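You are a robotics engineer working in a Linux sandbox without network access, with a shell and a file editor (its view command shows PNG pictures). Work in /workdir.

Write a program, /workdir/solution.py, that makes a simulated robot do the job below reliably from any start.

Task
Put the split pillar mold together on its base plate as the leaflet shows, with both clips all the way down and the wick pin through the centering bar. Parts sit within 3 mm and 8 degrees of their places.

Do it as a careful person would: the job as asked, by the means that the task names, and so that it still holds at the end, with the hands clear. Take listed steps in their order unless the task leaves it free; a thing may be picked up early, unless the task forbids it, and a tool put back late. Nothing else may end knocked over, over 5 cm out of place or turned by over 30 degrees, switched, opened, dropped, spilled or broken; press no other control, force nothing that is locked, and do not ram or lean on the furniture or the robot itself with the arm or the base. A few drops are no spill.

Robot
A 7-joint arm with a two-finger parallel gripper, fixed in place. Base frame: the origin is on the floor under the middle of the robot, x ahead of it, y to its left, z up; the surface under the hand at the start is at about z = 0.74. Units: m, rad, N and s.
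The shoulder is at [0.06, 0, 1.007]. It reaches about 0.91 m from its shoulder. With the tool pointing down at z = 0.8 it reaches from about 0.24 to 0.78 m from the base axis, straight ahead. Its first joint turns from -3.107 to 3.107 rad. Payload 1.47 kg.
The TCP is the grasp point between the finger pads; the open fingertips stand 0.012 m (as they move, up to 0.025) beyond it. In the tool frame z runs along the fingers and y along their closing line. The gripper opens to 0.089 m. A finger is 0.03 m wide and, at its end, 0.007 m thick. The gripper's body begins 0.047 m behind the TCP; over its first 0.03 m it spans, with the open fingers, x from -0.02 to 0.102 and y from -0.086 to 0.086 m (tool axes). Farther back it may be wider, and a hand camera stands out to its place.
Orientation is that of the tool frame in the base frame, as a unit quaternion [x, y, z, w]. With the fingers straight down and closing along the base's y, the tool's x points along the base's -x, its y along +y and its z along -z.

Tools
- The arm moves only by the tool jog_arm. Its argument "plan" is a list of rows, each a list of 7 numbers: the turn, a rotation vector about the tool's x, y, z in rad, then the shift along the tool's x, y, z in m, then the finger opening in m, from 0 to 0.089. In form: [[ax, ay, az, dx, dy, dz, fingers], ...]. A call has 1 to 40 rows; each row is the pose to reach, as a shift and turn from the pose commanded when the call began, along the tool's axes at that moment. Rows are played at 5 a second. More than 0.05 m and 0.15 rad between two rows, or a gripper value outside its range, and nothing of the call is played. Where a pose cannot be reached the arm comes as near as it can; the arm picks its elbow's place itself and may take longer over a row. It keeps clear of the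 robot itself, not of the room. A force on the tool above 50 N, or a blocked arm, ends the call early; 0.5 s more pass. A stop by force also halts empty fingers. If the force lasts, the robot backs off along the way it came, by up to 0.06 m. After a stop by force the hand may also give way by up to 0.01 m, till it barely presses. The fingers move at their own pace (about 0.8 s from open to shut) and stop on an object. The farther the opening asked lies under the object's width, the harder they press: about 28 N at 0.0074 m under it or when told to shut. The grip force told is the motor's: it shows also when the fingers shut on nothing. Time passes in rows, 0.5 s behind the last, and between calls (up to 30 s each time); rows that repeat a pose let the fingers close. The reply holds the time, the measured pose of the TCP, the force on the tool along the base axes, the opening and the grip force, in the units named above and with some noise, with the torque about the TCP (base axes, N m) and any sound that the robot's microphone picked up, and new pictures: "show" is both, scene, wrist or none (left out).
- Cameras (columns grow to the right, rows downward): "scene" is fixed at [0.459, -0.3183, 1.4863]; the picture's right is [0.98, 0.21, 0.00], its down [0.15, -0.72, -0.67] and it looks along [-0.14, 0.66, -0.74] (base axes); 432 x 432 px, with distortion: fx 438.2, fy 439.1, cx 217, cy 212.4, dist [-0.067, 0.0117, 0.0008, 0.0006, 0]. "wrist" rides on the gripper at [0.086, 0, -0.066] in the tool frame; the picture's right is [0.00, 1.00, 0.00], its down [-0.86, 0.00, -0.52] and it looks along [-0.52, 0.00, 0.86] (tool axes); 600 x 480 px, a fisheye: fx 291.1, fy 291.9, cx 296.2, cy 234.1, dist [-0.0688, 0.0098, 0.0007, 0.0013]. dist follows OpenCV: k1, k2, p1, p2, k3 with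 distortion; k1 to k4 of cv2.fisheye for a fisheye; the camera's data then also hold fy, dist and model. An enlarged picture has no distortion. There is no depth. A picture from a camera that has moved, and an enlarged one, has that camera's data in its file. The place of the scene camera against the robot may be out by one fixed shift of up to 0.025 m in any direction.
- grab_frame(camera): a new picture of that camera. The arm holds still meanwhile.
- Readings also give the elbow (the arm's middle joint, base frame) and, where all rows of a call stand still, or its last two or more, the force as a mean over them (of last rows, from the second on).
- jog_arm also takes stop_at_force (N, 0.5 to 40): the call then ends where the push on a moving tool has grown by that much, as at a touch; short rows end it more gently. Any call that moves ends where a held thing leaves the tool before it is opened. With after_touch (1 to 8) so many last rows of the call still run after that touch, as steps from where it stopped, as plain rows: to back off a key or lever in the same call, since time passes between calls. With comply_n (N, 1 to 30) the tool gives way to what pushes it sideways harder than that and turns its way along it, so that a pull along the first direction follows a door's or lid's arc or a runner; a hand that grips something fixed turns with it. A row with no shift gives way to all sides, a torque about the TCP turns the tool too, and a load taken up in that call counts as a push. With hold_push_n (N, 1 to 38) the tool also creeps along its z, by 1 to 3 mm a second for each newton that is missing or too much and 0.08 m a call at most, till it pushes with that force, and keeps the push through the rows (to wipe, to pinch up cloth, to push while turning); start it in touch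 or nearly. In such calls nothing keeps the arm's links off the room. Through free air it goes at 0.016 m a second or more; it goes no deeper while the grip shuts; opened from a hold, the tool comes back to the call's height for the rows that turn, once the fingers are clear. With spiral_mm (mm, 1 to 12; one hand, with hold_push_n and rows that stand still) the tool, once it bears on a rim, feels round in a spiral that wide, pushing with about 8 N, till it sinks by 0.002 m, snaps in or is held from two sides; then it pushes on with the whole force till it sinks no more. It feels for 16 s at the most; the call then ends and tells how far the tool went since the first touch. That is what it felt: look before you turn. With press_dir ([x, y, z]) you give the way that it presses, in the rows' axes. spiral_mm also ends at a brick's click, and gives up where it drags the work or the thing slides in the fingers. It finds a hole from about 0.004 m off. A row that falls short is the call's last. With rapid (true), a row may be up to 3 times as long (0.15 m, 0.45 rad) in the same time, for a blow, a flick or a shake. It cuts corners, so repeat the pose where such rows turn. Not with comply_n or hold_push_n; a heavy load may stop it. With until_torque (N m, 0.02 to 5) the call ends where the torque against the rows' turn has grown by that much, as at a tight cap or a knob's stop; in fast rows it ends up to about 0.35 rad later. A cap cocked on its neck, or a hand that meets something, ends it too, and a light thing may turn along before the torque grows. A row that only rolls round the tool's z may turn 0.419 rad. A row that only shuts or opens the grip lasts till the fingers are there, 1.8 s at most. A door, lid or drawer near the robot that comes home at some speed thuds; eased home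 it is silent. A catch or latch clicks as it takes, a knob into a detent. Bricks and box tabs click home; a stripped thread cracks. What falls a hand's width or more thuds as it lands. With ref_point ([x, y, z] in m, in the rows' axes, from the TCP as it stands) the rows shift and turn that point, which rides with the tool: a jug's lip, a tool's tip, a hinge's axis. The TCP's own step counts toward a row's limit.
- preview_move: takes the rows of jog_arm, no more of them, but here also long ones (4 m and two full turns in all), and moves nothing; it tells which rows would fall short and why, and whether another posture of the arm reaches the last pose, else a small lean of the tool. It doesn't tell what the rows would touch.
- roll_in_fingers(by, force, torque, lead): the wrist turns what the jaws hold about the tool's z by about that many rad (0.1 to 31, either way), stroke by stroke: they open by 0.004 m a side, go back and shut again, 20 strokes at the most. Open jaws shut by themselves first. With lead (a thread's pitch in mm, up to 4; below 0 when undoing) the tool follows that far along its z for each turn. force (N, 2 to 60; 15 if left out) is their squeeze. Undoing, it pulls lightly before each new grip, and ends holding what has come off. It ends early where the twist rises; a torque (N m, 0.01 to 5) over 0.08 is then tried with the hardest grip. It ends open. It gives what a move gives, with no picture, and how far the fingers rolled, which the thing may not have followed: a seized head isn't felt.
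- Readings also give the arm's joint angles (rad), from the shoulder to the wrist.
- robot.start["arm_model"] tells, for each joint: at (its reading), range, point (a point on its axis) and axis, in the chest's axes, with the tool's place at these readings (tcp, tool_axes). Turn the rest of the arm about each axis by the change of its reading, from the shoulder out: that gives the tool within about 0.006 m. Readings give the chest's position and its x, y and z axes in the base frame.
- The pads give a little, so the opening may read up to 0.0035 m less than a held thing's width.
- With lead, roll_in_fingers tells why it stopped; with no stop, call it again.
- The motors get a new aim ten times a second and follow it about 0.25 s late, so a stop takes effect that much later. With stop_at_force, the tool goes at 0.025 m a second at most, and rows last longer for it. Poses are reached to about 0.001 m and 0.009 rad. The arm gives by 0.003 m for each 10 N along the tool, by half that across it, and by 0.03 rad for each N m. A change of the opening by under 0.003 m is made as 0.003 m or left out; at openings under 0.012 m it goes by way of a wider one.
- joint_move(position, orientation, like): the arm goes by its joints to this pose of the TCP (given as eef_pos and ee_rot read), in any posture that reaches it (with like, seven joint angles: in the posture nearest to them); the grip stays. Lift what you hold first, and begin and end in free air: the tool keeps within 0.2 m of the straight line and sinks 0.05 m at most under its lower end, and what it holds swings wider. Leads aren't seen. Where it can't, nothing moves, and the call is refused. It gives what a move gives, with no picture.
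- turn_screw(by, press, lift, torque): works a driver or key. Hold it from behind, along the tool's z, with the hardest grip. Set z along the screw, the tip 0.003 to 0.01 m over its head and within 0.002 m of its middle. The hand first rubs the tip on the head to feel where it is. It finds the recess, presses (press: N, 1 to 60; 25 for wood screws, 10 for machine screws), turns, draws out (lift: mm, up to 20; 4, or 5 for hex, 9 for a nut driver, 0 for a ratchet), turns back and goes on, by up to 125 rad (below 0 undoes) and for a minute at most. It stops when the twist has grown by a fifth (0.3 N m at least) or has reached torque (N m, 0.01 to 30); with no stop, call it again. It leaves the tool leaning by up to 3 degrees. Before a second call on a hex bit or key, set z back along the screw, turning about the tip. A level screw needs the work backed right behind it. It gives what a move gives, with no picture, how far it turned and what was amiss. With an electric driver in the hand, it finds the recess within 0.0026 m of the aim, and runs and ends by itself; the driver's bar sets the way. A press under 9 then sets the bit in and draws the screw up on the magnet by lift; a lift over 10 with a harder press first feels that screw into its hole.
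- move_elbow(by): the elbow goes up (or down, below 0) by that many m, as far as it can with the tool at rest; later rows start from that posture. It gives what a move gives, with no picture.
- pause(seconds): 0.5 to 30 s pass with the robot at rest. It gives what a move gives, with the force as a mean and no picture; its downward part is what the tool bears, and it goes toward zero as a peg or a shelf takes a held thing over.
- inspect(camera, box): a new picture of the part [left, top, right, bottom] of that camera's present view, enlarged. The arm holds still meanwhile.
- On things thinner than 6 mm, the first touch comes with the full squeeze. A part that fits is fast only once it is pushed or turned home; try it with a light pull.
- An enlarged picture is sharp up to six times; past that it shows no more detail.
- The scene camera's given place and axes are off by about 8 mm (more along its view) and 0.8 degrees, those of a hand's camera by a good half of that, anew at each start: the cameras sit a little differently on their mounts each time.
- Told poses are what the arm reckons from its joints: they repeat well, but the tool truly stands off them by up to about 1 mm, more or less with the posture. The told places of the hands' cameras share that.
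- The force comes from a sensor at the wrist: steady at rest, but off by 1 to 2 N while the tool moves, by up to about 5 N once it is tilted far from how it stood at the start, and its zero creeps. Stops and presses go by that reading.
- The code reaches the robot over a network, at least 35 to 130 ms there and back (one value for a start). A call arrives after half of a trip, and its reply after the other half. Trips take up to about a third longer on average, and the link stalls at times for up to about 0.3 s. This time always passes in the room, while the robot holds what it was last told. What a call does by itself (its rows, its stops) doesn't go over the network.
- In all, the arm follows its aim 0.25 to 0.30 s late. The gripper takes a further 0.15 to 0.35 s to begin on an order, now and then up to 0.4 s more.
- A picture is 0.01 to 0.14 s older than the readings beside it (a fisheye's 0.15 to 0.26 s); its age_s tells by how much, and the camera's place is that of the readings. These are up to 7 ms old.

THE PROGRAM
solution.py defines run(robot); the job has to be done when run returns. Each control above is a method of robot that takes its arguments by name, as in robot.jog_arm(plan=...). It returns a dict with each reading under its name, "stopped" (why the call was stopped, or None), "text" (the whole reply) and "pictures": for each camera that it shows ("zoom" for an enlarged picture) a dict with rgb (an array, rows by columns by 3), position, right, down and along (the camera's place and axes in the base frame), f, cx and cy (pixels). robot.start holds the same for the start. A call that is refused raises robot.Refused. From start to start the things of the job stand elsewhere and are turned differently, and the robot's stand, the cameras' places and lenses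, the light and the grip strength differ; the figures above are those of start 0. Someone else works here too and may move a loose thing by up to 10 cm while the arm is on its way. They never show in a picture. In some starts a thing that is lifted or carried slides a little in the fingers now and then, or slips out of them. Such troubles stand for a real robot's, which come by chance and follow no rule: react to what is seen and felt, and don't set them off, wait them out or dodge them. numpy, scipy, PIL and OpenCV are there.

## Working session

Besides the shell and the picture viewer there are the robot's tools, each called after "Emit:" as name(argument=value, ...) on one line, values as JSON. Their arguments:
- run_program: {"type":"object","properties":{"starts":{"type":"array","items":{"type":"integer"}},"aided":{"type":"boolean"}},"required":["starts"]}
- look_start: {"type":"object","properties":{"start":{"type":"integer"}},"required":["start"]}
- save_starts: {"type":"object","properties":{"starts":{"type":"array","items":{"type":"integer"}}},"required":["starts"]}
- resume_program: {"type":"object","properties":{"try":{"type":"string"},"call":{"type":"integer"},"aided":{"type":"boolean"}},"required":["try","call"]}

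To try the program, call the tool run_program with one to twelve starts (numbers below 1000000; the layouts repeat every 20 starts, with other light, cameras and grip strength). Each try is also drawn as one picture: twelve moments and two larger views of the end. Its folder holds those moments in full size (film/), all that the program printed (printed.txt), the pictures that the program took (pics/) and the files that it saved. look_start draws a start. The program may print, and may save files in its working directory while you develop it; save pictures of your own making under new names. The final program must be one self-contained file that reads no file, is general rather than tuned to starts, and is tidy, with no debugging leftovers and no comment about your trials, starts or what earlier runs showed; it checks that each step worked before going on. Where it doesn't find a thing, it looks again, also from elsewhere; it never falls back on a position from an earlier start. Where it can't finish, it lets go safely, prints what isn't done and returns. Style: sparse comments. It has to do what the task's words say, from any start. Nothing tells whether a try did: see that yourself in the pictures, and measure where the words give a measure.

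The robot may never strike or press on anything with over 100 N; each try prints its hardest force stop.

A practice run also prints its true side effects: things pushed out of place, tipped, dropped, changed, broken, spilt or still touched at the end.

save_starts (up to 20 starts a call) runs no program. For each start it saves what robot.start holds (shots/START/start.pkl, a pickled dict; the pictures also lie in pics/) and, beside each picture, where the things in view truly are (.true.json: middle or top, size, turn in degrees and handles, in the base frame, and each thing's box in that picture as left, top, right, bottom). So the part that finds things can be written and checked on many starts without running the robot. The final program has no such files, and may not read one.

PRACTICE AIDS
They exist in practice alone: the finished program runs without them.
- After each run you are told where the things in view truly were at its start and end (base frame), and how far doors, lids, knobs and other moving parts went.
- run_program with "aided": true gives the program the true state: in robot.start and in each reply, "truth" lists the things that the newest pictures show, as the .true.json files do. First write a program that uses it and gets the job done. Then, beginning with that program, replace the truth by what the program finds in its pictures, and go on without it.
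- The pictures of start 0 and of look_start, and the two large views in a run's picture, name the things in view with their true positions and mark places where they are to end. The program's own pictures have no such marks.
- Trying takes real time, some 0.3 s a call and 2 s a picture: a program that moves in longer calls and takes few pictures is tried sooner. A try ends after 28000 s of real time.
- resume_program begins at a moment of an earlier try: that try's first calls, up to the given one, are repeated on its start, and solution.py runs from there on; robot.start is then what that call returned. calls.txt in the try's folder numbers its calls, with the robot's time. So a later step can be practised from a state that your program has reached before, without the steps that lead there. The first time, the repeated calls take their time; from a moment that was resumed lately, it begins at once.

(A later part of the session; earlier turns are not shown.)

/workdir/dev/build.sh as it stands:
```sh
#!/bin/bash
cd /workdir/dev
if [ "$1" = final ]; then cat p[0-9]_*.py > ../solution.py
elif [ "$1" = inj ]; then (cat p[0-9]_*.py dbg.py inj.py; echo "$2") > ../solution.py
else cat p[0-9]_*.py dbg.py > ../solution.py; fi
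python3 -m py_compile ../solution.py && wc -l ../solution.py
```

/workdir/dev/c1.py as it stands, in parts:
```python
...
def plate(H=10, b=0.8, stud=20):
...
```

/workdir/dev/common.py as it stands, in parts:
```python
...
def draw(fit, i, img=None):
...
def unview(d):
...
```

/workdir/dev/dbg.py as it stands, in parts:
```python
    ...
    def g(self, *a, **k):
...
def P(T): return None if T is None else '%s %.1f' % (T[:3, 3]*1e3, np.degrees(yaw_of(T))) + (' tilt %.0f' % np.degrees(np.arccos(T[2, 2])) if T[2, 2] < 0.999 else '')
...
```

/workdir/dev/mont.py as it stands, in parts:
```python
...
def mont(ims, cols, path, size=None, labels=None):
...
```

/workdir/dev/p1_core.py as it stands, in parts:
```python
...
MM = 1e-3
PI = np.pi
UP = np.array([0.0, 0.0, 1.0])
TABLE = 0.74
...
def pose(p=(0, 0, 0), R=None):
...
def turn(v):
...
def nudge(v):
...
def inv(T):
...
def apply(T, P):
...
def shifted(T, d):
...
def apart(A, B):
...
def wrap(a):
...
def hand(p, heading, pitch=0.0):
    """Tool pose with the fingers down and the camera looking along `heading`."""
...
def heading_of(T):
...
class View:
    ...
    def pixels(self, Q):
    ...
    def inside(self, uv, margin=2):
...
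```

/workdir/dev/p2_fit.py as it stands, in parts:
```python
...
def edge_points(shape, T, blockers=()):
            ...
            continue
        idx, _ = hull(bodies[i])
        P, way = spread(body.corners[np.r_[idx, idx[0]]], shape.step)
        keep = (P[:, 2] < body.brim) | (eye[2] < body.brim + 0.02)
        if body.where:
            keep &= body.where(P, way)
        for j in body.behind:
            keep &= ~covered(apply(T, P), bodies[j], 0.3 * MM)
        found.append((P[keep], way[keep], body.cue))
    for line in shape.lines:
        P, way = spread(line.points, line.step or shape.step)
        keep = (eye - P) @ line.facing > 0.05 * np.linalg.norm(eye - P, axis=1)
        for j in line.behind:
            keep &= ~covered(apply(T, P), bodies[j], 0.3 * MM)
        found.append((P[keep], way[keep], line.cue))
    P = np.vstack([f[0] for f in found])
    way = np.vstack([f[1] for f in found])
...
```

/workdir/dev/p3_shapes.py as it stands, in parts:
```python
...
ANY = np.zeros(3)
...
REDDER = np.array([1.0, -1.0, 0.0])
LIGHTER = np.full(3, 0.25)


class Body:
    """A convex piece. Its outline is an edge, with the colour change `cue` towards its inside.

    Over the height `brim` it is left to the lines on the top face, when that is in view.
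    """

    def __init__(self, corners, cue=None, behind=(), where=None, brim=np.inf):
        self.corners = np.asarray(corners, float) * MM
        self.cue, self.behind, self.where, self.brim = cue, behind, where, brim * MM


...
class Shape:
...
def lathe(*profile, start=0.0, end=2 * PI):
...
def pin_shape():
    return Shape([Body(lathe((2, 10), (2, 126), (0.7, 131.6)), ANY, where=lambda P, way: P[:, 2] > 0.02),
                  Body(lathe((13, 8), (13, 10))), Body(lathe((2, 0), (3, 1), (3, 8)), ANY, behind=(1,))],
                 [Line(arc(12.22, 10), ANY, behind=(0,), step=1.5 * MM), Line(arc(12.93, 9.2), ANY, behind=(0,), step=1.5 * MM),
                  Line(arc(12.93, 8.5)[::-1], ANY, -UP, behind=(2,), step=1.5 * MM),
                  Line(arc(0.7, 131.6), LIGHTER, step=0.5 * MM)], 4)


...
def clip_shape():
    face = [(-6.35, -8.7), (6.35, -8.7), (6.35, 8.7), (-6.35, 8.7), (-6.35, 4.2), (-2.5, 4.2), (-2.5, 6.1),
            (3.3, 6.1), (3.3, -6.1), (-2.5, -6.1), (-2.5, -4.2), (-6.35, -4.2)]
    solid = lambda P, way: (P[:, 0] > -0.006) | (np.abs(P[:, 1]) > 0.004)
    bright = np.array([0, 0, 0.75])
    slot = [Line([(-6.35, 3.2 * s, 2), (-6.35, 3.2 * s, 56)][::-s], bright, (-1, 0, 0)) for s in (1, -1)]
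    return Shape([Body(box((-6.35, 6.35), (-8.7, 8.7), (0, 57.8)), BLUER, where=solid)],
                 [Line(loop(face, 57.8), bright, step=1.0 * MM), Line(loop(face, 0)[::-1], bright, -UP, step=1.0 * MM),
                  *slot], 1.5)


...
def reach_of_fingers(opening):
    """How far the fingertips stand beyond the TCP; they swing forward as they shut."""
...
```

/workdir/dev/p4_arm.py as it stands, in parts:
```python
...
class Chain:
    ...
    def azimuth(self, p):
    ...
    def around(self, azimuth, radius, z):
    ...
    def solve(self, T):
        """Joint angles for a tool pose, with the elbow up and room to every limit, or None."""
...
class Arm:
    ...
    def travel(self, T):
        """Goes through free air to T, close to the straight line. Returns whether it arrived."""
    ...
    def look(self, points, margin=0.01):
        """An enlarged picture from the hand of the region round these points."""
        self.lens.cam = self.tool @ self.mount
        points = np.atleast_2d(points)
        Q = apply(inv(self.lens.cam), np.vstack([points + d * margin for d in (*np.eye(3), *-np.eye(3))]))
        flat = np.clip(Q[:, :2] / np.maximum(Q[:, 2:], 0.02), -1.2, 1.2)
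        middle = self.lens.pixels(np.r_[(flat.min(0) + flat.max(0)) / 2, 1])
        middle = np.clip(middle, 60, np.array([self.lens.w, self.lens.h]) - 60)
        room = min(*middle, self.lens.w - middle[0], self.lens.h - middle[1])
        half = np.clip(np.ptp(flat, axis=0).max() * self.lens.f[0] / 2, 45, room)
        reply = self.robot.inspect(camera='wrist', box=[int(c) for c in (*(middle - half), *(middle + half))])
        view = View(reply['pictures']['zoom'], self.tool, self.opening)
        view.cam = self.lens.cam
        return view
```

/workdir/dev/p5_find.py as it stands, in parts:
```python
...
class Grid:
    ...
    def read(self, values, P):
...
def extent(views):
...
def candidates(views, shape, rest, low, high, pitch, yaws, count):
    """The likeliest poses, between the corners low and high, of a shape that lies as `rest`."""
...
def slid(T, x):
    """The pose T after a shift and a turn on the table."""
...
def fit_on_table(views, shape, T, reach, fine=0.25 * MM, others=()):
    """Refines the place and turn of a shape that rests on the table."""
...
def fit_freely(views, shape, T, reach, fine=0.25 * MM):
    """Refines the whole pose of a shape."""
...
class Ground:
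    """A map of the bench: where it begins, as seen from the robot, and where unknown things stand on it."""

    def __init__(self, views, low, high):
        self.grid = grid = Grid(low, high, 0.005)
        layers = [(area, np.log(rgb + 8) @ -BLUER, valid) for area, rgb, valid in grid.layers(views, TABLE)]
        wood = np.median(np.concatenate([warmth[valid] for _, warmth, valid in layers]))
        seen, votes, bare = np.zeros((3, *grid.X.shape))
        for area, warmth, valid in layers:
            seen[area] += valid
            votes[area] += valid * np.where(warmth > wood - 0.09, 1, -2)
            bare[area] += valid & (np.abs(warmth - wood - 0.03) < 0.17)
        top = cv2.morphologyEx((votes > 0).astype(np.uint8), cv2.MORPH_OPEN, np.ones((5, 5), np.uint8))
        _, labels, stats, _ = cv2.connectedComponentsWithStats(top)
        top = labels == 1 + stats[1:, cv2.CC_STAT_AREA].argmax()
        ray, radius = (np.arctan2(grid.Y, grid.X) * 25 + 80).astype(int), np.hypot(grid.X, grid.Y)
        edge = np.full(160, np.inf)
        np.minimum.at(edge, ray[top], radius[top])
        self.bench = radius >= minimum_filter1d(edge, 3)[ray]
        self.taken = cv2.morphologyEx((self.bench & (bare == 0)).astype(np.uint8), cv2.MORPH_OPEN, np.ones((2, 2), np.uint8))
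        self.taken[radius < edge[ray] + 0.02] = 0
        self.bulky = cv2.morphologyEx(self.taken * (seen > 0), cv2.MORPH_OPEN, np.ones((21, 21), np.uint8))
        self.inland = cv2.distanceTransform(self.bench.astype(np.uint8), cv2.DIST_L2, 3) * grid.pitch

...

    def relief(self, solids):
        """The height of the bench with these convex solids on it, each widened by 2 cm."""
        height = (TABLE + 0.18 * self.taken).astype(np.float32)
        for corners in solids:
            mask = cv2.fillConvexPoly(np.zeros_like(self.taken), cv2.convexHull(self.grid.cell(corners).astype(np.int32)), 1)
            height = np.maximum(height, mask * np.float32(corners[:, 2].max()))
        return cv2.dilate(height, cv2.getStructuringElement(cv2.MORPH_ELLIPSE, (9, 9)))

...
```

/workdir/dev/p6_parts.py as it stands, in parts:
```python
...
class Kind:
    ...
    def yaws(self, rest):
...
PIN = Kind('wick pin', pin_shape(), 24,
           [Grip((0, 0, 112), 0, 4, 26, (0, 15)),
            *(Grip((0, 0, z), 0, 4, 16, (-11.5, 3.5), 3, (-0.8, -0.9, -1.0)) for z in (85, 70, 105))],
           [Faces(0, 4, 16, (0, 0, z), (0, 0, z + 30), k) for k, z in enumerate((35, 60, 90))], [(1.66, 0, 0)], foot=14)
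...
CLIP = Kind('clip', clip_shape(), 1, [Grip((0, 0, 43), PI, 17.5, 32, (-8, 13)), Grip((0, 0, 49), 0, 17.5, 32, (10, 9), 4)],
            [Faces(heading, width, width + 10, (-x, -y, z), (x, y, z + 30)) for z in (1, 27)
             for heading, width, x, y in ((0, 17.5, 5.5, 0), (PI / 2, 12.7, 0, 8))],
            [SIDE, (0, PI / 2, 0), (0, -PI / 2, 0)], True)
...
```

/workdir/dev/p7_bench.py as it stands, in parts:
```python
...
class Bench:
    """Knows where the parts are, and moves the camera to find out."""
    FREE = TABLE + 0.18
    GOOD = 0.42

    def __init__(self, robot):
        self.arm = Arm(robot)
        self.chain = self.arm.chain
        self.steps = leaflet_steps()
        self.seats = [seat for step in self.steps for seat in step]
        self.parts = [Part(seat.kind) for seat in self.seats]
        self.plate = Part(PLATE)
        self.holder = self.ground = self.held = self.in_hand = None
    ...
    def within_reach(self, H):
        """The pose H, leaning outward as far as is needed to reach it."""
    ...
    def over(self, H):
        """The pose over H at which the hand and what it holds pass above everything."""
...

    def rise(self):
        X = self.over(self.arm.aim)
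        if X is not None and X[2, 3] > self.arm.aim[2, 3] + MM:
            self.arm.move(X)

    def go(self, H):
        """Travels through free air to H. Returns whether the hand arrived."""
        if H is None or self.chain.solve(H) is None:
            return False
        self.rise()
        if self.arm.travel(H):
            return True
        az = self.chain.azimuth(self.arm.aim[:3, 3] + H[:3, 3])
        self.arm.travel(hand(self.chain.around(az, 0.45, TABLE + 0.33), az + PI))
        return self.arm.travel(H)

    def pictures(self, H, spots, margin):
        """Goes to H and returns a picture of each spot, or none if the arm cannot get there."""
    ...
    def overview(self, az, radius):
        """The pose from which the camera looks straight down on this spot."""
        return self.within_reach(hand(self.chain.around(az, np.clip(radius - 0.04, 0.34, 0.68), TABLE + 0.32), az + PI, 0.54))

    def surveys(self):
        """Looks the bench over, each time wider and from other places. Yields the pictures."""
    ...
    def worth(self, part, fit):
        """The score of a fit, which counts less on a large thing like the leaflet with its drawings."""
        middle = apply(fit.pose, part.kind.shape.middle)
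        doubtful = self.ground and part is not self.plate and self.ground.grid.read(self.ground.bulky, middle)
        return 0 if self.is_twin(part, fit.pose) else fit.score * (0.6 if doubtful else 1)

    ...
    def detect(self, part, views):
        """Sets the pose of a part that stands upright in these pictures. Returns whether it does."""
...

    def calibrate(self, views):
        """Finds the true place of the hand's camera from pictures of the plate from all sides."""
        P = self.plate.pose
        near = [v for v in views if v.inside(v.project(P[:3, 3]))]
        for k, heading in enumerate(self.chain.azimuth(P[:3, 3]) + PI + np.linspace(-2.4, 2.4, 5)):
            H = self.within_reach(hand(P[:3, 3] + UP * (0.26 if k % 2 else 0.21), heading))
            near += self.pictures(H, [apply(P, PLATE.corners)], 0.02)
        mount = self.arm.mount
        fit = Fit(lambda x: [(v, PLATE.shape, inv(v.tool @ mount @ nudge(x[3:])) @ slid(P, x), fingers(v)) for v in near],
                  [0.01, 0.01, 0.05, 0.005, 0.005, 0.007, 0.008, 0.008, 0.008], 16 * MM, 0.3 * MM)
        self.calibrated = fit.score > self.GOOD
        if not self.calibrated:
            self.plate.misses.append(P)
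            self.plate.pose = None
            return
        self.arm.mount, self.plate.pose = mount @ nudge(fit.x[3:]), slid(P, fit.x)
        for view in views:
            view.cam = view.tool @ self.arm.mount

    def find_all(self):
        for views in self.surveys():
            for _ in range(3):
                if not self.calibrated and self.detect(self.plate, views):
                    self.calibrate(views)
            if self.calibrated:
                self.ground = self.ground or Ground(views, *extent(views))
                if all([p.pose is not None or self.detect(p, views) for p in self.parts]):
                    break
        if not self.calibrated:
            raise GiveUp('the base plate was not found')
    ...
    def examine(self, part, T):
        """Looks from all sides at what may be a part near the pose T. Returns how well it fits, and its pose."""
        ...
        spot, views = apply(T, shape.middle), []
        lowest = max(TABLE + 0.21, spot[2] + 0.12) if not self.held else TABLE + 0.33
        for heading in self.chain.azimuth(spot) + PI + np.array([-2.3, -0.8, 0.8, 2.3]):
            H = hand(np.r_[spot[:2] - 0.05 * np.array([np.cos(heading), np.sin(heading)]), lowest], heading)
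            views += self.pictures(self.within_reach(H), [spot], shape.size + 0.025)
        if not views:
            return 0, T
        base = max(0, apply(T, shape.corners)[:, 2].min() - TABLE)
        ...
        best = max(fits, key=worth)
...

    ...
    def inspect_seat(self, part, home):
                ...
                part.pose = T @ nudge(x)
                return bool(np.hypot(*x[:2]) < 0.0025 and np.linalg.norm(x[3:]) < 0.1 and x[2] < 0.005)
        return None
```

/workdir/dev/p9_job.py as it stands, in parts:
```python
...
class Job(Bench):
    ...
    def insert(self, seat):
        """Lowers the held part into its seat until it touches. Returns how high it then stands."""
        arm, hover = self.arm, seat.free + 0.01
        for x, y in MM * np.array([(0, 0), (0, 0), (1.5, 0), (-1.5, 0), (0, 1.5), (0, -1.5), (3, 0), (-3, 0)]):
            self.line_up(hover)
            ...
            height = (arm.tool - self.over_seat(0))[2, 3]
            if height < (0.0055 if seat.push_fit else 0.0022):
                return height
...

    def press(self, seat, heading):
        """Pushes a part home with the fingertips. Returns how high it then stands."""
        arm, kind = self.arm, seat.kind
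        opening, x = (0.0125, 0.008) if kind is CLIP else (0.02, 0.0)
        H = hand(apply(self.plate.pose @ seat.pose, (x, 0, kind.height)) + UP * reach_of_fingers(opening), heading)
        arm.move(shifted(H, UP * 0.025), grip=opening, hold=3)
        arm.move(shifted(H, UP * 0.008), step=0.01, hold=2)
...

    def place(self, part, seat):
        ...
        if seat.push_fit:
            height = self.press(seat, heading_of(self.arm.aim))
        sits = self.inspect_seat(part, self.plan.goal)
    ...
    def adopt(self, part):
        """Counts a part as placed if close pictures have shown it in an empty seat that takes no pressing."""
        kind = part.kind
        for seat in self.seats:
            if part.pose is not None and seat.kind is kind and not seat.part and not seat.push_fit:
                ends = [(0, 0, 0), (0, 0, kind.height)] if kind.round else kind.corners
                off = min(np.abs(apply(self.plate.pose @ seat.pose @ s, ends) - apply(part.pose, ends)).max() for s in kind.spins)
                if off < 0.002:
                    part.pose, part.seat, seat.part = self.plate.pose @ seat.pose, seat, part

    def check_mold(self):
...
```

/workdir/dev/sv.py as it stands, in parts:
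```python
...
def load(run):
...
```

```bash
cd /workdir/dev; cat > t_pin3.py <<'EOF'
from sv import *
C=[(n,[unview(d) for d in V],t) for n,V,t in pickle.load(open('pincases.pkl','rb'))]
BR=np.array([0,0,0.75])
sh=pin_shape(); sh.bodies[0].cue=BR; sh.bodies[2].cue=BR
n,V,t=C[3]; rest=PIN.rests[1]
m,T=candidates(V,sh,rest,*extent(V),1.25*MM,PIN.yaws(rest),6)[0]
f=fit_on_table(V,sh,T,3*MM,0.5*MM); g=fit_freely(V,sh,f.pose,6*MM,0.4*MM); print(f.pose[:3,3],g.pose[:3,3],g.pose[2,2],g.score)
mont([draw(f,0),draw(g,0)],2,'/workdir/view/a.png',(600,600))
EOF
python3 t_pin3.py
```

```text
[ 0.633 -0.251  0.754] [ 0.633 -0.25   0.762] -0.2095338480085821 0.5083607884457142
```

View /workdir/view/a.png

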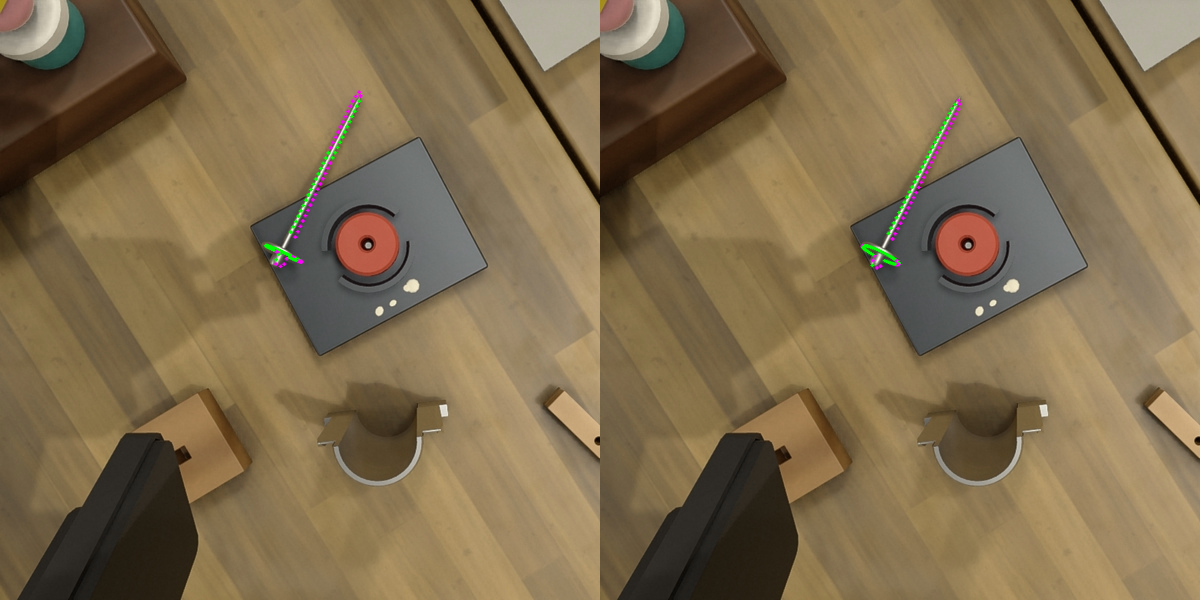

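```bash
cd /workdir; sed -n 56,125p runs/030_start18/trace.txt | cut -c1-200; cat runs/030_start18/printed.txt | cut -c1-400; sed -n 62,128p runs/030_start16/trace.txt | cut -c1-180 | grep -v "play True"
```

```text
  200 examine wick pin 0.59 [361.2 427.6 753.6] -97.3 tilt 90 #49 
  193 find_again again wick pin [361.2 427.6 753.6] -97.3 tilt 90 (cpu 3)
  216 choose ---- wick pin seat cost 15.2 lean 44.0 -> 46.0 
  229 see wick pin True [361.9 428.1 753.6] -97.0 tilt 90 #50 0.47/158 0.47/158 
  231 see wick pin True [361.8 428.3 753.6] -97.0 tilt 90 #51 0.44/158 0.44/158 
  232 play True z 0.7776 F [0.0, 0.4, -0.2] o 0.0158   
  236 see_held True o 0.0040 at [38.1 -0.1 69.7] axis [-41.   -0.2] bias -0.5 #52 0.52/18 
  216 pick o 0.0040 
  238 route z 0.810..0.927 n 25 
  250 see_held True o 0.0040 at [37.5 -0.1 69.1] axis [-41.   -0.4] bias -0.4 #53 0.67/14 
  250 see base plate True [237.6 385.3 740. ] 119.4 #54 0.71/64 0.71/64 
  254 see_held True o 0.0040 at [37.5 -0.5 69.2] axis [-41.   -0.3] bias 0.0 #55 0.64/14 
  254 see base plate True [238.2 385.6 740. ] 119.4 #56 0.73/25 0.73/25 
  255 play False z 0.8463 F [0.2, 0.4, 0.5] o 0.0040 stopped in row 7: the force on the tool changed by as much as was aske  
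  260 see_held True o 0.0040 at [37.5 -0.4 69.2] axis [-41.   -0.3] bias 0.1 #57 0.67/13 
  260 see base plate True [238.2 385.6 740. ] 119.4 #58 0.70/26 0.70/26 
  261 play False z 0.8464 F [0.5, 0.9, 0.5] o 0.0040 stopped in row 7: the force on the tool changed by as much as was aske  
  265 see_held True o 0.0040 at [37.3 -0.4 69. ] axis [-41.   -0.3] bias 0.0 #59 0.67/13 
  265 see base plate True [238.2 385.6 740. ] 119.3 #60 0.70/26 0.70/26 
  267 play False z 0.8465 F [0.3, 0.5, 0.2] o 0.0040 stopped in row 8: the force on the tool changed by as much as was aske  
  271 see_held True o 0.0040 at [37.1 -0.4 68.8] axis [-41.   -0.4] bias 0.0 #61 0.67/13 
  271 see base plate True [238.5 385.8 740. ] 119.3 #62 0.69/26 0.69/26 
  272 play False z 0.8459 F [0.6, 0.4, 0.0] o 0.0040 stopped in row 8: the force on the tool changed by as much as was aske  
  277 see_held True o 0.0040 at [36.9 -0.3 68.6] axis [-41.   -0.4] bias 0.0 #63 0.67/13 
  277 see base plate True [238.2 385.6 740. ] 119.5 #64 0.70/26 0.70/26 
  278 play False z 0.8464 F [0.5, 0.3, 0.5] o 0.0040 stopped in row 6: the force on the tool changed by as much as was aske  
  283 see_held True o 0.0040 at [36.8 -0.4 68.5] axis [-41.   -0.4] bias 0.1 #65 0.70/14 
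  283 see base plate True [238.3 385.6 740. ] 119.4 #66 0.70/26 0.70/26 
  284 play False z 0.8462 F [0.4, 0.3, 0.4] o 0.0040 stopped in row 7: the force on the tool changed by as much as was aske  
  289 see_held True o 0.0040 at [36.8 -0.4 68.5] axis [-41.   -0.4] bias 0.0 #67 0.71/14 
  289 see base plate True [238.3 385.7 740. ] 119.4 #68 0.70/26 0.70/26 
  290 play False z 0.8462 F [0.4, 0.4, 0.7] o 0.0040 stopped in row 7: the force on the tool changed by as much as was aske  
  294 see_held True o 0.0040 at [36.6 -0.4 68.3] axis [-41.   -0.4] bias 0.0 #69 0.76/13 
  294 see base plate True [238.3 385.7 740. ] 119.4 #70 0.70/26 0.70/26 
  296 play False z 0.8386 F [0.3, 0.7, 0.8] o 0.0040 stopped in row 11: the force on the tool changed by as much as was ask  
  300 route z 0.803..0.927 n 26 
  312 play False z 0.7774 F [0.1, 0.6, 0.2] o 0.0040 stopped in row 14: the force on the tool changed by as much as was ask  
The seal slipped out of the fingers; looking for it.
The wick pin slipped out of the fingers; looking for it.
Stopped: the wick pin does not go into its place
Not in place: wick pin, half, half, clip, clip, collar, centering bar
LET seal 5/15 h36; SLIP seal; again seal; LET wick pin 3/14 h46; SLIP wick pin; again wick pin | real 329 s
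  227 matches wick pin #50 0.48 [ 607.8 -156.6  753.8] -86.1 tilt 95; 0.36 [ 624.8 -155.2  753.8] -86.0 tilt 95; 0.30 [ 693.6 -105.8  753.8] 178.3 tilt 95; 0.26 [694.4 -37.1 753.8]
  227 examine wick pin 0.54 [ 607.7 -156.5  753.8] -86.0 tilt 95 #54 (cpu 5)
  216 find_again again wick pin [ 607.7 -156.5  753.8] -86.0 tilt 95 (cpu 6)
  243 choose SHOVE seal (cpu 11)
  270 play False z 0.7888 F [-0.2, 0.1, 0.2] o 0.0000 stopped in row 6: the force on the tool changed by as much as was aske  
  277 examine seal 0.68 [565.7 -42.8 754.2] -41.2 #58 
  290 choose ---- seal aside cost 1.4 lean 11.0 -> 10.0 (cpu 3)
  304 see seal True [565.4 -42.8 754.2] -40.7 #59 0.67/98 0.61/98 
  305 see seal True [565.  -42.5 754.2] -39.7 #60 0.67/99 0.73/99 
  311 see_held True o 0.0395 at [-6.3  0.4 33.2] axis [-9.6  0.6] bias 1.4 #61 0.74/77 
  290 pick o 0.0395 
  313 route z 0.794..0.890 n 43 
  325 play False z 0.7728 F [-0.2, 0.1, 0.6] o 0.0395 stopped in row 12: the force on the tool changed by as much as was ask  
  336 examine seal 0.77 [557.6 256.1 740. ] -157.3 #65 
  352 choose ---- seal seat cost 0.0 lean 0.0 -> 0.0 
  362 see seal True [556.7 256.6 740. ] -143.2 #66 0.49/98 0.41/98 
  364 see seal True [556.5 256.1 740. ] -151.0 #67 0.64/98 0.53/98 
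  370 see_held True o 0.0395 at [-0.4  0.6 29.4] axis [-0.1  0. ] bias -0.7 #68 0.83/70 
  352 pick o 0.0395 
  372 route z 0.791..0.838 n 20 
  376 see_held True o 0.0395 at [-0.5  0.5 29.5] axis [0.4 0. ] bias -0.1 #69 0.84/71 
  376 see base plate True [564.3 -42.2 740. ] 73.7 #70 0.70/116 0.70/116 
  379 see_held True o 0.0395 at [-0.6  0.6 29.5] axis [0.6 0. ] bias 0.0 #71 0.84/71 
  379 see base plate True [564.  -42.2 740. ] 73.7 #72 0.71/120 0.71/120 
  380 play False z 0.7856 F [-0.1, -0.1, 0.2] o 0.0395 stopped in row 11: the force on the tool changed by as much as was ask  
  372 insert seal short 3.1 
  390 play False z 0.7974 F [-0.2, 0.1, 0.6] o 0.0196 stopped in row 8: the force on the tool changed by as much as was aske  
  390 push F [-2.8  0.9 18.6] 
  387 press press seal -0.3 
  414 see base plate True [564.2 -42.1 740. ] 73.7 #73 0.69/160 0.69/160 
  413 inspect_seat seal True [-0.3  1.4  2.8 -0.3 -0.2  0.4] #74 0.86/98 0.86/98 
  372 place ok 
  414 choose ---- wick pin aside cost 22.8 lean 0.0 -> 5.0 (cpu 3)
  423 see wick pin True [ 606.9 -156.7  753.8] -85.8 tilt 95 #75 0.45/109 0.49/109 
  425 see wick pin True [ 607.5 -157.7  753.8] -86.2 tilt 95 #76 0.47/109 0.48/109 
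  431 see_held True o 0.0038 at [51.9  0.6 16.8] axis [-57.1  -0.4] bias 1.2 #77 0.50/59 
  414 pick o 0.0038 
  433 route z 0.798..0.898 n 36 
  454 examine wick pin 0.58 [615.8 282.3 753.8] -63.6 tilt 95 #81 
  470 choose ---- wick pin seat cost 11.6 lean 49.0 -> 46.0 
  481 see wick pin True [616.  281.7 753.8] -63.8 tilt 95 #82 0.53/159 0.53/159 
  483 see wick pin True [616.  281.7 753.8] -63.8 tilt 95 #83 0.51/159 0.51/159 
  489 see_held True o 0.0038 at [38.9 -0.2 70.6] axis [-41.1   0.6] bias 1.7 #84 0.54/113 
  470 pick o 0.0038 
  491 route z 0.803..0.892 n 53 
  515 see_held True o 0.0038 at [38.6 -0.1 70.3] axis [-41.1   0.5] bias -1.9 #85 0.58/115 
  515 see base plate True [564.  -42.7 740. ] 73.5 #86 0.73/36 0.73/36 
  518 see_held True o 0.0038 at [38.6 -0.1 70.3] axis [-41.    0.5] bias -1.1 #87 0.58/115 
  518 see base plate True [564.3 -42.4 740. ] 73.7 #88 0.69/71 0.69/71 
  519 play False z 0.8392 F [-0.2, 0.0, 2.0] o 0.0038 stopped in row 12: the force on the tool changed by as much as was ask  
  491 insert wick pin short 1.4 
  529 see base plate True [564.5 -42.4 740. ] 73.8 #89 0.77/62 0.77/62 
  528 inspect_seat wick pin True [ 0.3  0.6  1.6 -0.6  0.1 -0.4] #90 0.70/151 0.37/148 
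  491 place ok 
  529 choose ---- half seat cost 1.7 lean 0.0 -> 0.0 
  536 see half True [497.   94.5 740. ] -59.8 #91 0.66/234 0.66/234 
  538 see half True [496.8  94.2 740. ] -59.9 #92 0.64/235 0.64/235 
  544 see_held True o 0.0486 at [-12.4   0.1 111.4] axis [-0.1  0.3] bias -1.7 #93 0.71/184 
  529 pick o 0.0486 
  546 route z 0.887..0.893 n 12 
```

```bash
cd /workdir/dev; cat > /tmp/m.py <<'EOF'
import sys; sys.path.insert(0,'/workdir/dev')
from sv import *
for run,n in (('030_start18',55),('030_start16',87)):
    v=load(run)[n]; M=inv(v.tool)@v.cam; print(run,M[:3,3],M[:3,2],v.f,v.c,v.w,v.h)
A=load('030_start18'); B=load('030_start16')
mont([A[52].rgb,A[55].rgb,B[84].rgb,B[87].rgb],4,'/workdir/view/a.png',(380,380))
EOF
python3 /tmp/m.py
```

```text
030_start18 [ 0.084  0.004 -0.055] [-0.52  -0.     0.854] [410.2 410.2] [321.9  13.8] 600 600
030_start16 [ 0.082  0.006 -0.071] [-0.52   0.003  0.854] [286.2 286.2] [336.3 114.5] 600 600
```

View /workdir/view/a.png

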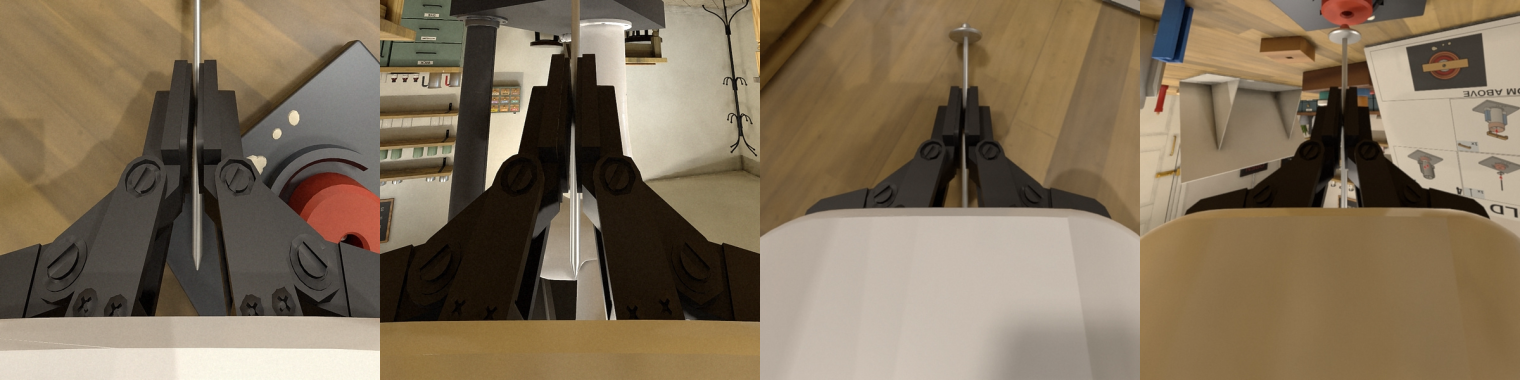

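```bash
cd /workdir/dev; mkdir -p old/v3 && cp p[0-9]_*.py old/v3/ && python3 - <<'EOF'
import re
def sub(f,a,b):
    s=open(f).read(); assert s.count(a)==1,(f,a,s.count(a)); open(f,'w').write(s.replace(a,b))
# signed cue for the pin seen from the side
sub('p2_fit.py',"found.append((P[keep], way[keep], body.cue))","found.append((P[keep], way[keep], body.cue(eye) if callable(body.cue) else body.cue))")
sub('p3_shapes.py',"LIGHTER = np.full(3, 0.25)\n","LIGHTER = np.full(3, 0.25)\nBRIGHT = np.array([0.0, 0.0, 0.75])\n")
sub('p3_shapes.py','''    """A convex piece. Its outline is an edge, with the colour change `cue` towards its inside.

    Over the height''','''    """A convex piece. Its outline is an edge, with the colour change `cue` towards its inside,
    which may depend on the place of the eye.

    Over the height''')
sub('p3_shapes.py','''    return Shape([Body(lathe((2, 10), (2, 126), (0.7, 131.6)), ANY, where=lambda P, way: P[:, 2] > 0.02),
                  Body(lathe((13, 8), (13, 10))), Body(lathe((2, 0), (3, 1), (3, 8)), ANY, behind=(1,))],''','''    shine = lambda eye: BRIGHT if abs(eye[2] - 0.066) < 0.8 * np.hypot(eye[0], eye[1]) else ANY
    return Shape([Body(lathe((2, 10), (2, 126), (0.7, 131.6)), shine, where=lambda P, way: P[:, 2] > 0.02),
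                  Body(lathe((13, 8), (13, 10))), Body(lathe((2, 0), (3, 1), (3, 8)), shine, behind=(1,))],''')
s=open('p3_shapes.py').read(); s=s.replace("    bright = np.array([0, 0, 0.75])\n","").replace(", bright,",", BRIGHT,"); open('p3_shapes.py','w').write(s)
# crop
sub('p4_arm.py','''        middle = self.lens.pixels(np.r_[(flat.min(0) + flat.max(0)) / 2, 1])
        middle = np.clip(middle, 60, np.array([self.lens.w, self.lens.h]) - 60)
        room = min(*middle, self.lens.w - middle[0], self.lens.h - middle[1])
        half = np.clip(np.ptp(flat, axis=0).max() * self.lens.f[0] / 2, 45, room)
''','''        size = np.array([self.lens.w, self.lens.h])
        half = np.clip(np.ptp(flat, axis=0).max() * self.lens.f[0] / 2, 45, size.min() / 2 - 1)
        middle = np.clip(self.lens.pixels(np.r_[(flat.min(0) + flat.max(0)) / 2, 1]), half, size - half)
''')
# ground
sub('p5_find.py',"        seen, votes, bare = np.zeros((3, *grid.X.shape))\n        for area, warmth, valid in layers:\n            seen[area] += valid\n","        votes, bare = np.zeros((2, *grid.X.shape))\n        for area, warmth, valid in layers:\n")
sub('p5_find.py',"self.taken * (seen > 0), cv2.MORPH_OPEN","self.taken, cv2.MORPH_OPEN")
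sub('p5_find.py','''    def relief(self, solids):''','''    def crowded(self, p, radius):
        return self.taken[np.hypot(self.grid.X - p[0], self.grid.Y - p[1]) < radius].any()

    def relief(self, solids):''')
sub('p5_find.py','and where unknown things stand on it."""','and where unknown things may stand on it."""')
# bench
sub('p7_bench.py','''    FREE = TABLE + 0.18
''','''    FREE = TABLE + 0.18
    HIGH = TABLE + 0.33
''')
sub('p7_bench.py','''    def rise(self):
        X = self.over(self.arm.aim)
''','''    def rise(self, height=0.0):
        X = self.over(shifted(self.arm.aim, UP * max(0, height - self.arm.aim[2, 3])))
''')
sub('p7_bench.py','''        self.rise()
        if self.arm.travel(H):''','''        self.rise(H[2, 3] - 0.05)
        if self.arm.travel(H):''')
sub('p7_bench.py',"hand(self.chain.around(az, 0.45, TABLE + 0.33), az + PI)","hand(self.chain.around(az, 0.45, self.HIGH), az + PI)")
sub('p7_bench.py',"np.clip(radius - 0.04, 0.34, 0.68), TABLE + 0.32)","np.clip(radius - 0.04, 0.45, 0.68), TABLE + 0.32)")
sub('p7_bench.py','''        """The score of a fit, which counts less on a large thing like the leaflet with its drawings."""
        middle = apply(fit.pose, part.kind.shape.middle)
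        doubtful = self.ground and part is not self.plate and self.ground.grid.read(self.ground.bulky, middle)
''','''        """The score of a fit, which counts less under the table or on a large thing like the leaflet with its drawings."""
        middle = apply(fit.pose, part.kind.shape.middle)
        doubtful = self.ground and part is not self.plate and self.ground.grid.read(self.ground.bulky, middle)
        doubtful = doubtful or apply(fit.pose, part.kind.corners)[:, 2].min() < TABLE - 0.006
''')
sub('p7_bench.py','''    def calibrate(self, views):
        """Finds the true place of the hand's camera from pictures of the plate from all sides."""''','''    def calibrate(self, views):
        """Finds the true place of the hand's camera from these pictures and more of the plate, from all sides."""''')
sub('p7_bench.py','''        self.arm.mount, self.plate.pose = mount @ nudge(fit.x[3:]), slid(P, fit.x)
        for view in views:
            view.cam = view.tool @ self.arm.mount

    def find_all(self):
        for views in self.surveys():
            for _ in range(3):
                if not self.calibrated and self.detect(self.plate, views):
                    self.calibrate(views)
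            if self.calibrated:
                self.ground = self.ground or Ground(views, *extent(views))
''','''        self.arm.mount, self.plate.pose = mount @ nudge(fit.x[3:]), slid(P, fit.x)

    def find_all(self):
        every = []
        for views in self.surveys():
            every += views
            for _ in range(3):
                if not self.calibrated and self.detect(self.plate, views):
                    self.calibrate(views)
            if self.calibrated:
                for view in every:
                    view.cam = view.tool @ self.arm.mount
                self.ground = Ground(every, *extent(every))
''')
sub('p7_bench.py','''        lowest = max(TABLE + 0.21, spot[2] + 0.12) if not self.held else TABLE + 0.33
        for heading in self.chain.azimuth(spot) + PI + np.array([-2.3, -0.8, 0.8, 2.3]):
            H = hand(np.r_[spot[:2] - 0.05 * np.array([np.cos(heading), np.sin(heading)]), lowest], heading)
            views += self.pictures(self.within_reach(H), [spot], shape.size + 0.025)
''','''        for heading in self.chain.azimuth(spot) + PI + np.array([-2.3, -0.8, 0.8, 2.3]):
            p = spot - turn(UP * heading) @ (0.05, 0, 0)
            p[2] = self.HIGH if self.held or self.ground.crowded(p, 0.08) else max(TABLE + 0.21, spot[2] + 0.12)
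            views += self.pictures(self.within_reach(hand(p, heading)), [spot], shape.size + 0.025)
''')
sub('p7_bench.py','''                return bool(np.hypot(*x[:2]) < 0.0025 and np.linalg.norm(x[3:]) < 0.1 and x[2] < 0.005)''',
'''                slack = max(0.005, 0.03 * np.linalg.norm(view.cam[:3, 3] - top))
                return bool(np.hypot(*x[:2]) < 0.0025 and np.linalg.norm(x[3:]) < 0.1 and x[2] < slack)''')
# job
sub('p9_job.py','''(0, -1.5), (3, 0), (-3, 0)]):''','''(0, -1.5), (3, 0), (-3, 0), (4.5, 0), (-4.5, 0)]):''')
sub('p9_job.py',"if height < (0.0055 if seat.push_fit else 0.0022):","if height < (0.0055 if seat.push_fit else 0.003):")
sub('p9_job.py','''    def press(self, seat, heading):
        """Pushes a part home with the fingertips. Returns how high it then stands."""
        arm, kind = self.arm, seat.kind
        opening, x = (0.0125, 0.008) if kind is CLIP else (0.02, 0.0)
        H = hand(apply(self.plate.pose @ seat.pose, (x, 0, kind.height)) + UP * reach_of_fingers(opening), heading)
''','''    def press(self, seat):
        """Pushes a part home with the fingertips. Returns how high it then stands."""
        arm, kind, home = self.arm, seat.kind, self.plate.pose @ seat.pose
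        opening, x = (0.0125, 0.008) if kind is CLIP else (0.02, 0.0)
        ways = [home @ s @ hand((x, 0, kind.height + reach_of_fingers(opening)), a) for s in kind.spins for a in (0, PI)]
        swing = lambda H: abs(wrap(heading_of(H) - heading_of(arm.aim)))
        H = next((H for H in sorted(ways, key=swing) if self.chain.solve(H) is not None), None)
        if H is None or (swing(H) > 0.3 or apart(H, arm.aim) > 0.04) and not self.go(self.over(H)):
            return np.inf
''')
sub('p9_job.py',"self.press(seat, heading_of(self.arm.aim))","self.press(seat)")
sub('p9_job.py','''        """Counts a part as placed if close pictures have shown it in an empty seat that takes no pressing."""
        kind = part.kind
        for seat in self.seats:
            if part.pose is not None and seat.kind is kind and not seat.part and not seat.push_fit:
                ends = [(0, 0, 0), (0, 0, kind.height)] if kind.round else kind.corners
                off = min(np.abs(apply(self.plate.pose @ seat.pose @ s, ends) - apply(part.pose, ends)).max() for s in kind.spins)
                if off < 0.002:
                    part.pose, part.seat, seat.part = self.plate.pose @ seat.pose, seat, part
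''','''        """Counts a part as placed if close pictures have shown it in an empty seat. A push fit is pressed home."""
        kind = part.kind
        ends = [(0, 0, 0), (0, 0, kind.height)] if kind.round else kind.corners
        for k, seat in enumerate(self.seats):
            if part.pose is None or part.seat or seat.kind is not kind or seat.part:
                continue
            home = self.plate.pose @ seat.pose
            off = min((np.abs(apply(home @ s, ends) - apply(part.pose, ends)).max(0) for s in kind.spins), key=max)
            if seat.push_fit and not any(s.part for s in self.seats[k:] if s.kind is not kind):
                sits = (off < (0.0025, 0.0025, 0.007)).all() and self.press(seat) < 0.0022
            else:
                sits = (off < (0.002, 0.002, 0.003)).all()
            if sits:
                part.pose, part.seat, seat.part = home, seat, part
''')
EOF
sed -i 's/^_wrap(Job, .press., .*/_wrap(Job, "press", lambda s, a, k, r: (ev if r > 0.001 else str)("press %s %.1f" % (a[0].kind.name, r*1e3)))/' dbg.py
./build.sh inj "SEED, CHANCE, SPAN, LIFT, TILT, KINDS = 1, 0.7, (0.1, 0.9), (0, 0.03), 0.15, (SEAL, PIN, HALF, CLIP, COLLAR, BAR)"; sed -n 1,40p t_plan.py
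```

```text
1906 ../solution.py
# offline: ground map, plans and routes on the recorded surveys
from common import *
class Fake:
    Refused = Exception
    def __init__(s, k): s.start = pickle.load(open(f'/workdir/shots/{k}/start.pkl', 'rb'))
NAMES = {'mold seal': SEAL, 'wick pin': PIN, 'mold half': HALF, 'mold clip': CLIP, 'pouring collar': COLLAR, 'centering bar': BAR}
def setup(k):
    sv, cal, things, mount = survey(k)
    job = Job(Fake(k))
    for t in things:
        if t['name'] == 'mold base plate': job.plate.pose = truthpose(t)
        elif t['name'] in NAMES:
            p = next(p for p in job.parts if p.kind is NAMES[t['name']] and p.pose is None); p.pose = truthpose(t)
    job.ground = Ground(sv, *extent(sv)); job.take_stock()
    return job, sv, things
def picture(job, sv):
    g = job.ground.grid; im = np.zeros((*g.X.shape, 3), np.float32); n = np.zeros(g.X.shape)
    for area, rgb, valid in g.layers(sv, TABLE):
        im[area] += rgb * valid[..., None]; n[area] += valid
    im = (im / np.maximum(n, 1)[..., None]).astype(np.uint8)
    im[~job.ground.bench] //= 3
    im = cv2.resize(im, None, fx=2, fy=2)
    cs, _ = cv2.findContours(cv2.resize(job.ground.taken, None, fx=2, fy=2, interpolation=cv2.INTER_NEAREST), cv2.RETR_LIST, cv2.CHAIN_APPROX_NONE)
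    return cv2.drawContours(im, cs, -1, (255, 0, 255), 1)
if __name__ == '__main__':
    ims = []
    for k in map(int, sys.argv[1:]):
        job, sv, things = setup(k); im = picture(job, sv); out = []
        for step in job.steps:
            while any(not s.part for s in step):
                t = time.time()
                part, plan = job.choose([s for s in step if not s.part]); t1 = time.time()
                if not plan.seat: out.append(part.kind.name + ' ASIDE'); break
                H = part.pose @ plan.hand
                job.held, job.plan, job.in_hand = part, plan, inv(plan.hand)
                job.arm.aim = shifted(H, UP * 0.02); job.arm.now = dict(job.arm.now, opening=plan.grip.width); job.arm.now['joint angles'] = job.chain.solve(job.arm.aim)
                B = job.over_seat(plan.seat.free + 0.01, out=0.06 * (part.kind is HALF))
                path = Planner(job, part).route(B)
                if path:
                    low = [apply(X @ job.in_hand, part.kind.corners)[:, 2].min() - TABLE for X in path]
```

Emit:
run_program(starts=[9,18], aided=true)

```text
start 9: the program ran to its end; ended at 2371 s after 1519 calls; force stops 1, the hardest at 96 N; side effects: none; picture: runs/031_start9/film.png
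truly, at the start (base frame, m): mold base plate middle [0.611, -0.309, 0.75], turned -94.0 degrees; mold seal middle [0.45, 0.142, 0.748], turned 79.0 degrees; wick pin middle [0.56, -0.132, 0.82], turned -91.0 degrees; mold half middle [0.521, 0.102, 0.79], turned -109.0 degrees; mold half middle [0.501, -0.255, 0.79], turned 64.0 degrees; mold clip middle [0.419, -0.046, 0.769], turned -93.0 degrees; mold clip middle [0.326, 0.264, 0.769], turned 81.0 degrees; pouring collar middle [0.569, 0.239, 0.754], turned -88.0 degrees; centering bar middle [0.419, -0.369, 0.748], turned 14.0 degrees
truly, at the end (base frame, m): mold base plate middle [0.611, -0.309, 0.75], turned -94.0 degrees; wick pin middle [0.612, -0.31, 0.827], turned 26.0 degrees; mold half middle [0.624, -0.311, 0.803], turned -94.0 degrees; mold half middle [0.599, -0.309, 0.803], turned 86.0 degrees; mold clip middle [0.609, -0.343, 0.8], turned -94.0 degrees; pouring collar middle [0.549, 0.084, 0.754], turned -118.0 degrees; centering bar middle [0.419, -0.369, 0.748], turned 14.0 degrees; pillar mold leaflet middle [0.782, 0.18, 0.873], turned -71.0 degrees; wick pin holder middle [0.56, -0.132, 0.751], turned -91.0 degrees
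The wick pin slipped out of the fingers; looking for it.
The wick pin slipped out of the fingers; looking for it.
The half slipped out of the fingers; looking for it.
The half slipped out of the fingers; looking for it.
The clip slipped out of the fingers; looking for it.
The clip slipped out of the fingers; looking for it.
The collar slipped out of the fingers; looking for it.
Stopped: too many attempts have failed
Not in place: collar, centering bar
LET wick pin 9/11 h59; SLIP wick pin; again wick pin; aside; STOP 197s  the force on the tool passed its; again wick pin; NOT PICKED wick pin; aside; SLIP wick pin; again wick pin; aside; no route; unseen wick pin; again wick pin; NOT PICKED wick pin; aside; aside; aside; aside; aside; aside; unseen wick pin; again wick pin; NOT PICKED wick pin; unseen wick pin; again wick pin; NOT PICKED wick pin; unseen wick pin; again wick pin; NOT PICKED wick pin; unseen wick pin; again wick pin; NOT PICKED wick pin; unseen wick pin; again wick pin; NOT PICKED wick pin; unseen wick pin; again wick pin; NOT | real 1877 s

start 18: the program ran to its end; ended at 1304 s after 959 calls; force stops 0; side effects: none; picture: runs/031_start18/film.png
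truly, at the start (base frame, m): mold base plate middle [0.238, 0.386, 0.75], turned 119.0 degrees; mold seal middle [0.126, 0.641, 0.748], turned -111.0 degrees; wick pin middle [0.418, 0.47, 0.82], turned -73.0 degrees; mold half middle [0.232, 0.636, 0.79], turned -49.0 degrees; mold half middle [0.385, 0.207, 0.79], turned 93.0 degrees; mold clip middle [0.439, 0.397, 0.769], turned -38.0 degrees; mold clip middle [0.031, 0.534, 0.769], turned 126.0 degrees; pouring collar middle [0.083, 0.47, 0.754], turned -78.0 degrees; centering bar middle [0.567, 0.421, 0.748], turned 161.0 degrees; wick pin holder middle [0.418, 0.47, 0.751], turned -73.0 degrees; pillar mold leaflet middle [0.301, 0.797, 0.873], turned -55.0 degrees; sample candle pair middle [0.629, 0.601, 0.834], turned 135.0 degrees
truly, at the end (base frame, m): mold base plate middle [0.238, 0.386, 0.75], turned 119.0 degrees; wick pin middle [0.238, 0.386, 0.827], turned -51.0 degrees; mold half middle [0.249, 0.392, 0.803], turned -61.0 degrees; mold half middle [0.227, 0.38, 0.803], turned 119.0 degrees; mold clip middle [0.254, 0.357, 0.8], turned -61.0 degrees; mold clip middle [0.222, 0.416, 0.8], turned 120.0 degrees; pouring collar middle [0.238, 0.386, 0.856], turned -83.0 degrees; centering bar middle [0.238, 0.386, 0.871], turned 119.0 degrees; wick pin holder middle [0.418, 0.47, 0.751], turned -73.0 degrees
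The seal slipped out of the fingers; looking for it.
The wick pin slipped out of the fingers; looking for it.
The half slipped out of the fingers; looking for it.
The half slipped out of the fingers; looking for it.
The half slipped out of the fingers; looking for it.
The half slipped out of the fingers; looking for it.
The half slipped out of the fingers; looking for it.
The collar slipped out of the fingers; looking for it.
The centering bar slipped out of the fingers; looking for it.
The mold is put together.
LET seal 5/15 h35; SLIP seal; again seal; LET wick pin 3/14 h47; SLIP wick pin; again wick pin; SLIP half; again half; aside; SLIP half; again half; SLIP half; again half; LET half 4/12 h31; SLIP half; again half; aside; again half; NOT PICKED half; aside; again half; NOT PICKED half; aside; NOT HELD half; no route; SLIP half; again half; aside; no route; aside; SLIP collar; again collar; LET centering bar 16/29 h32; SLIP centering bar; again centering bar | real 1100 s
```

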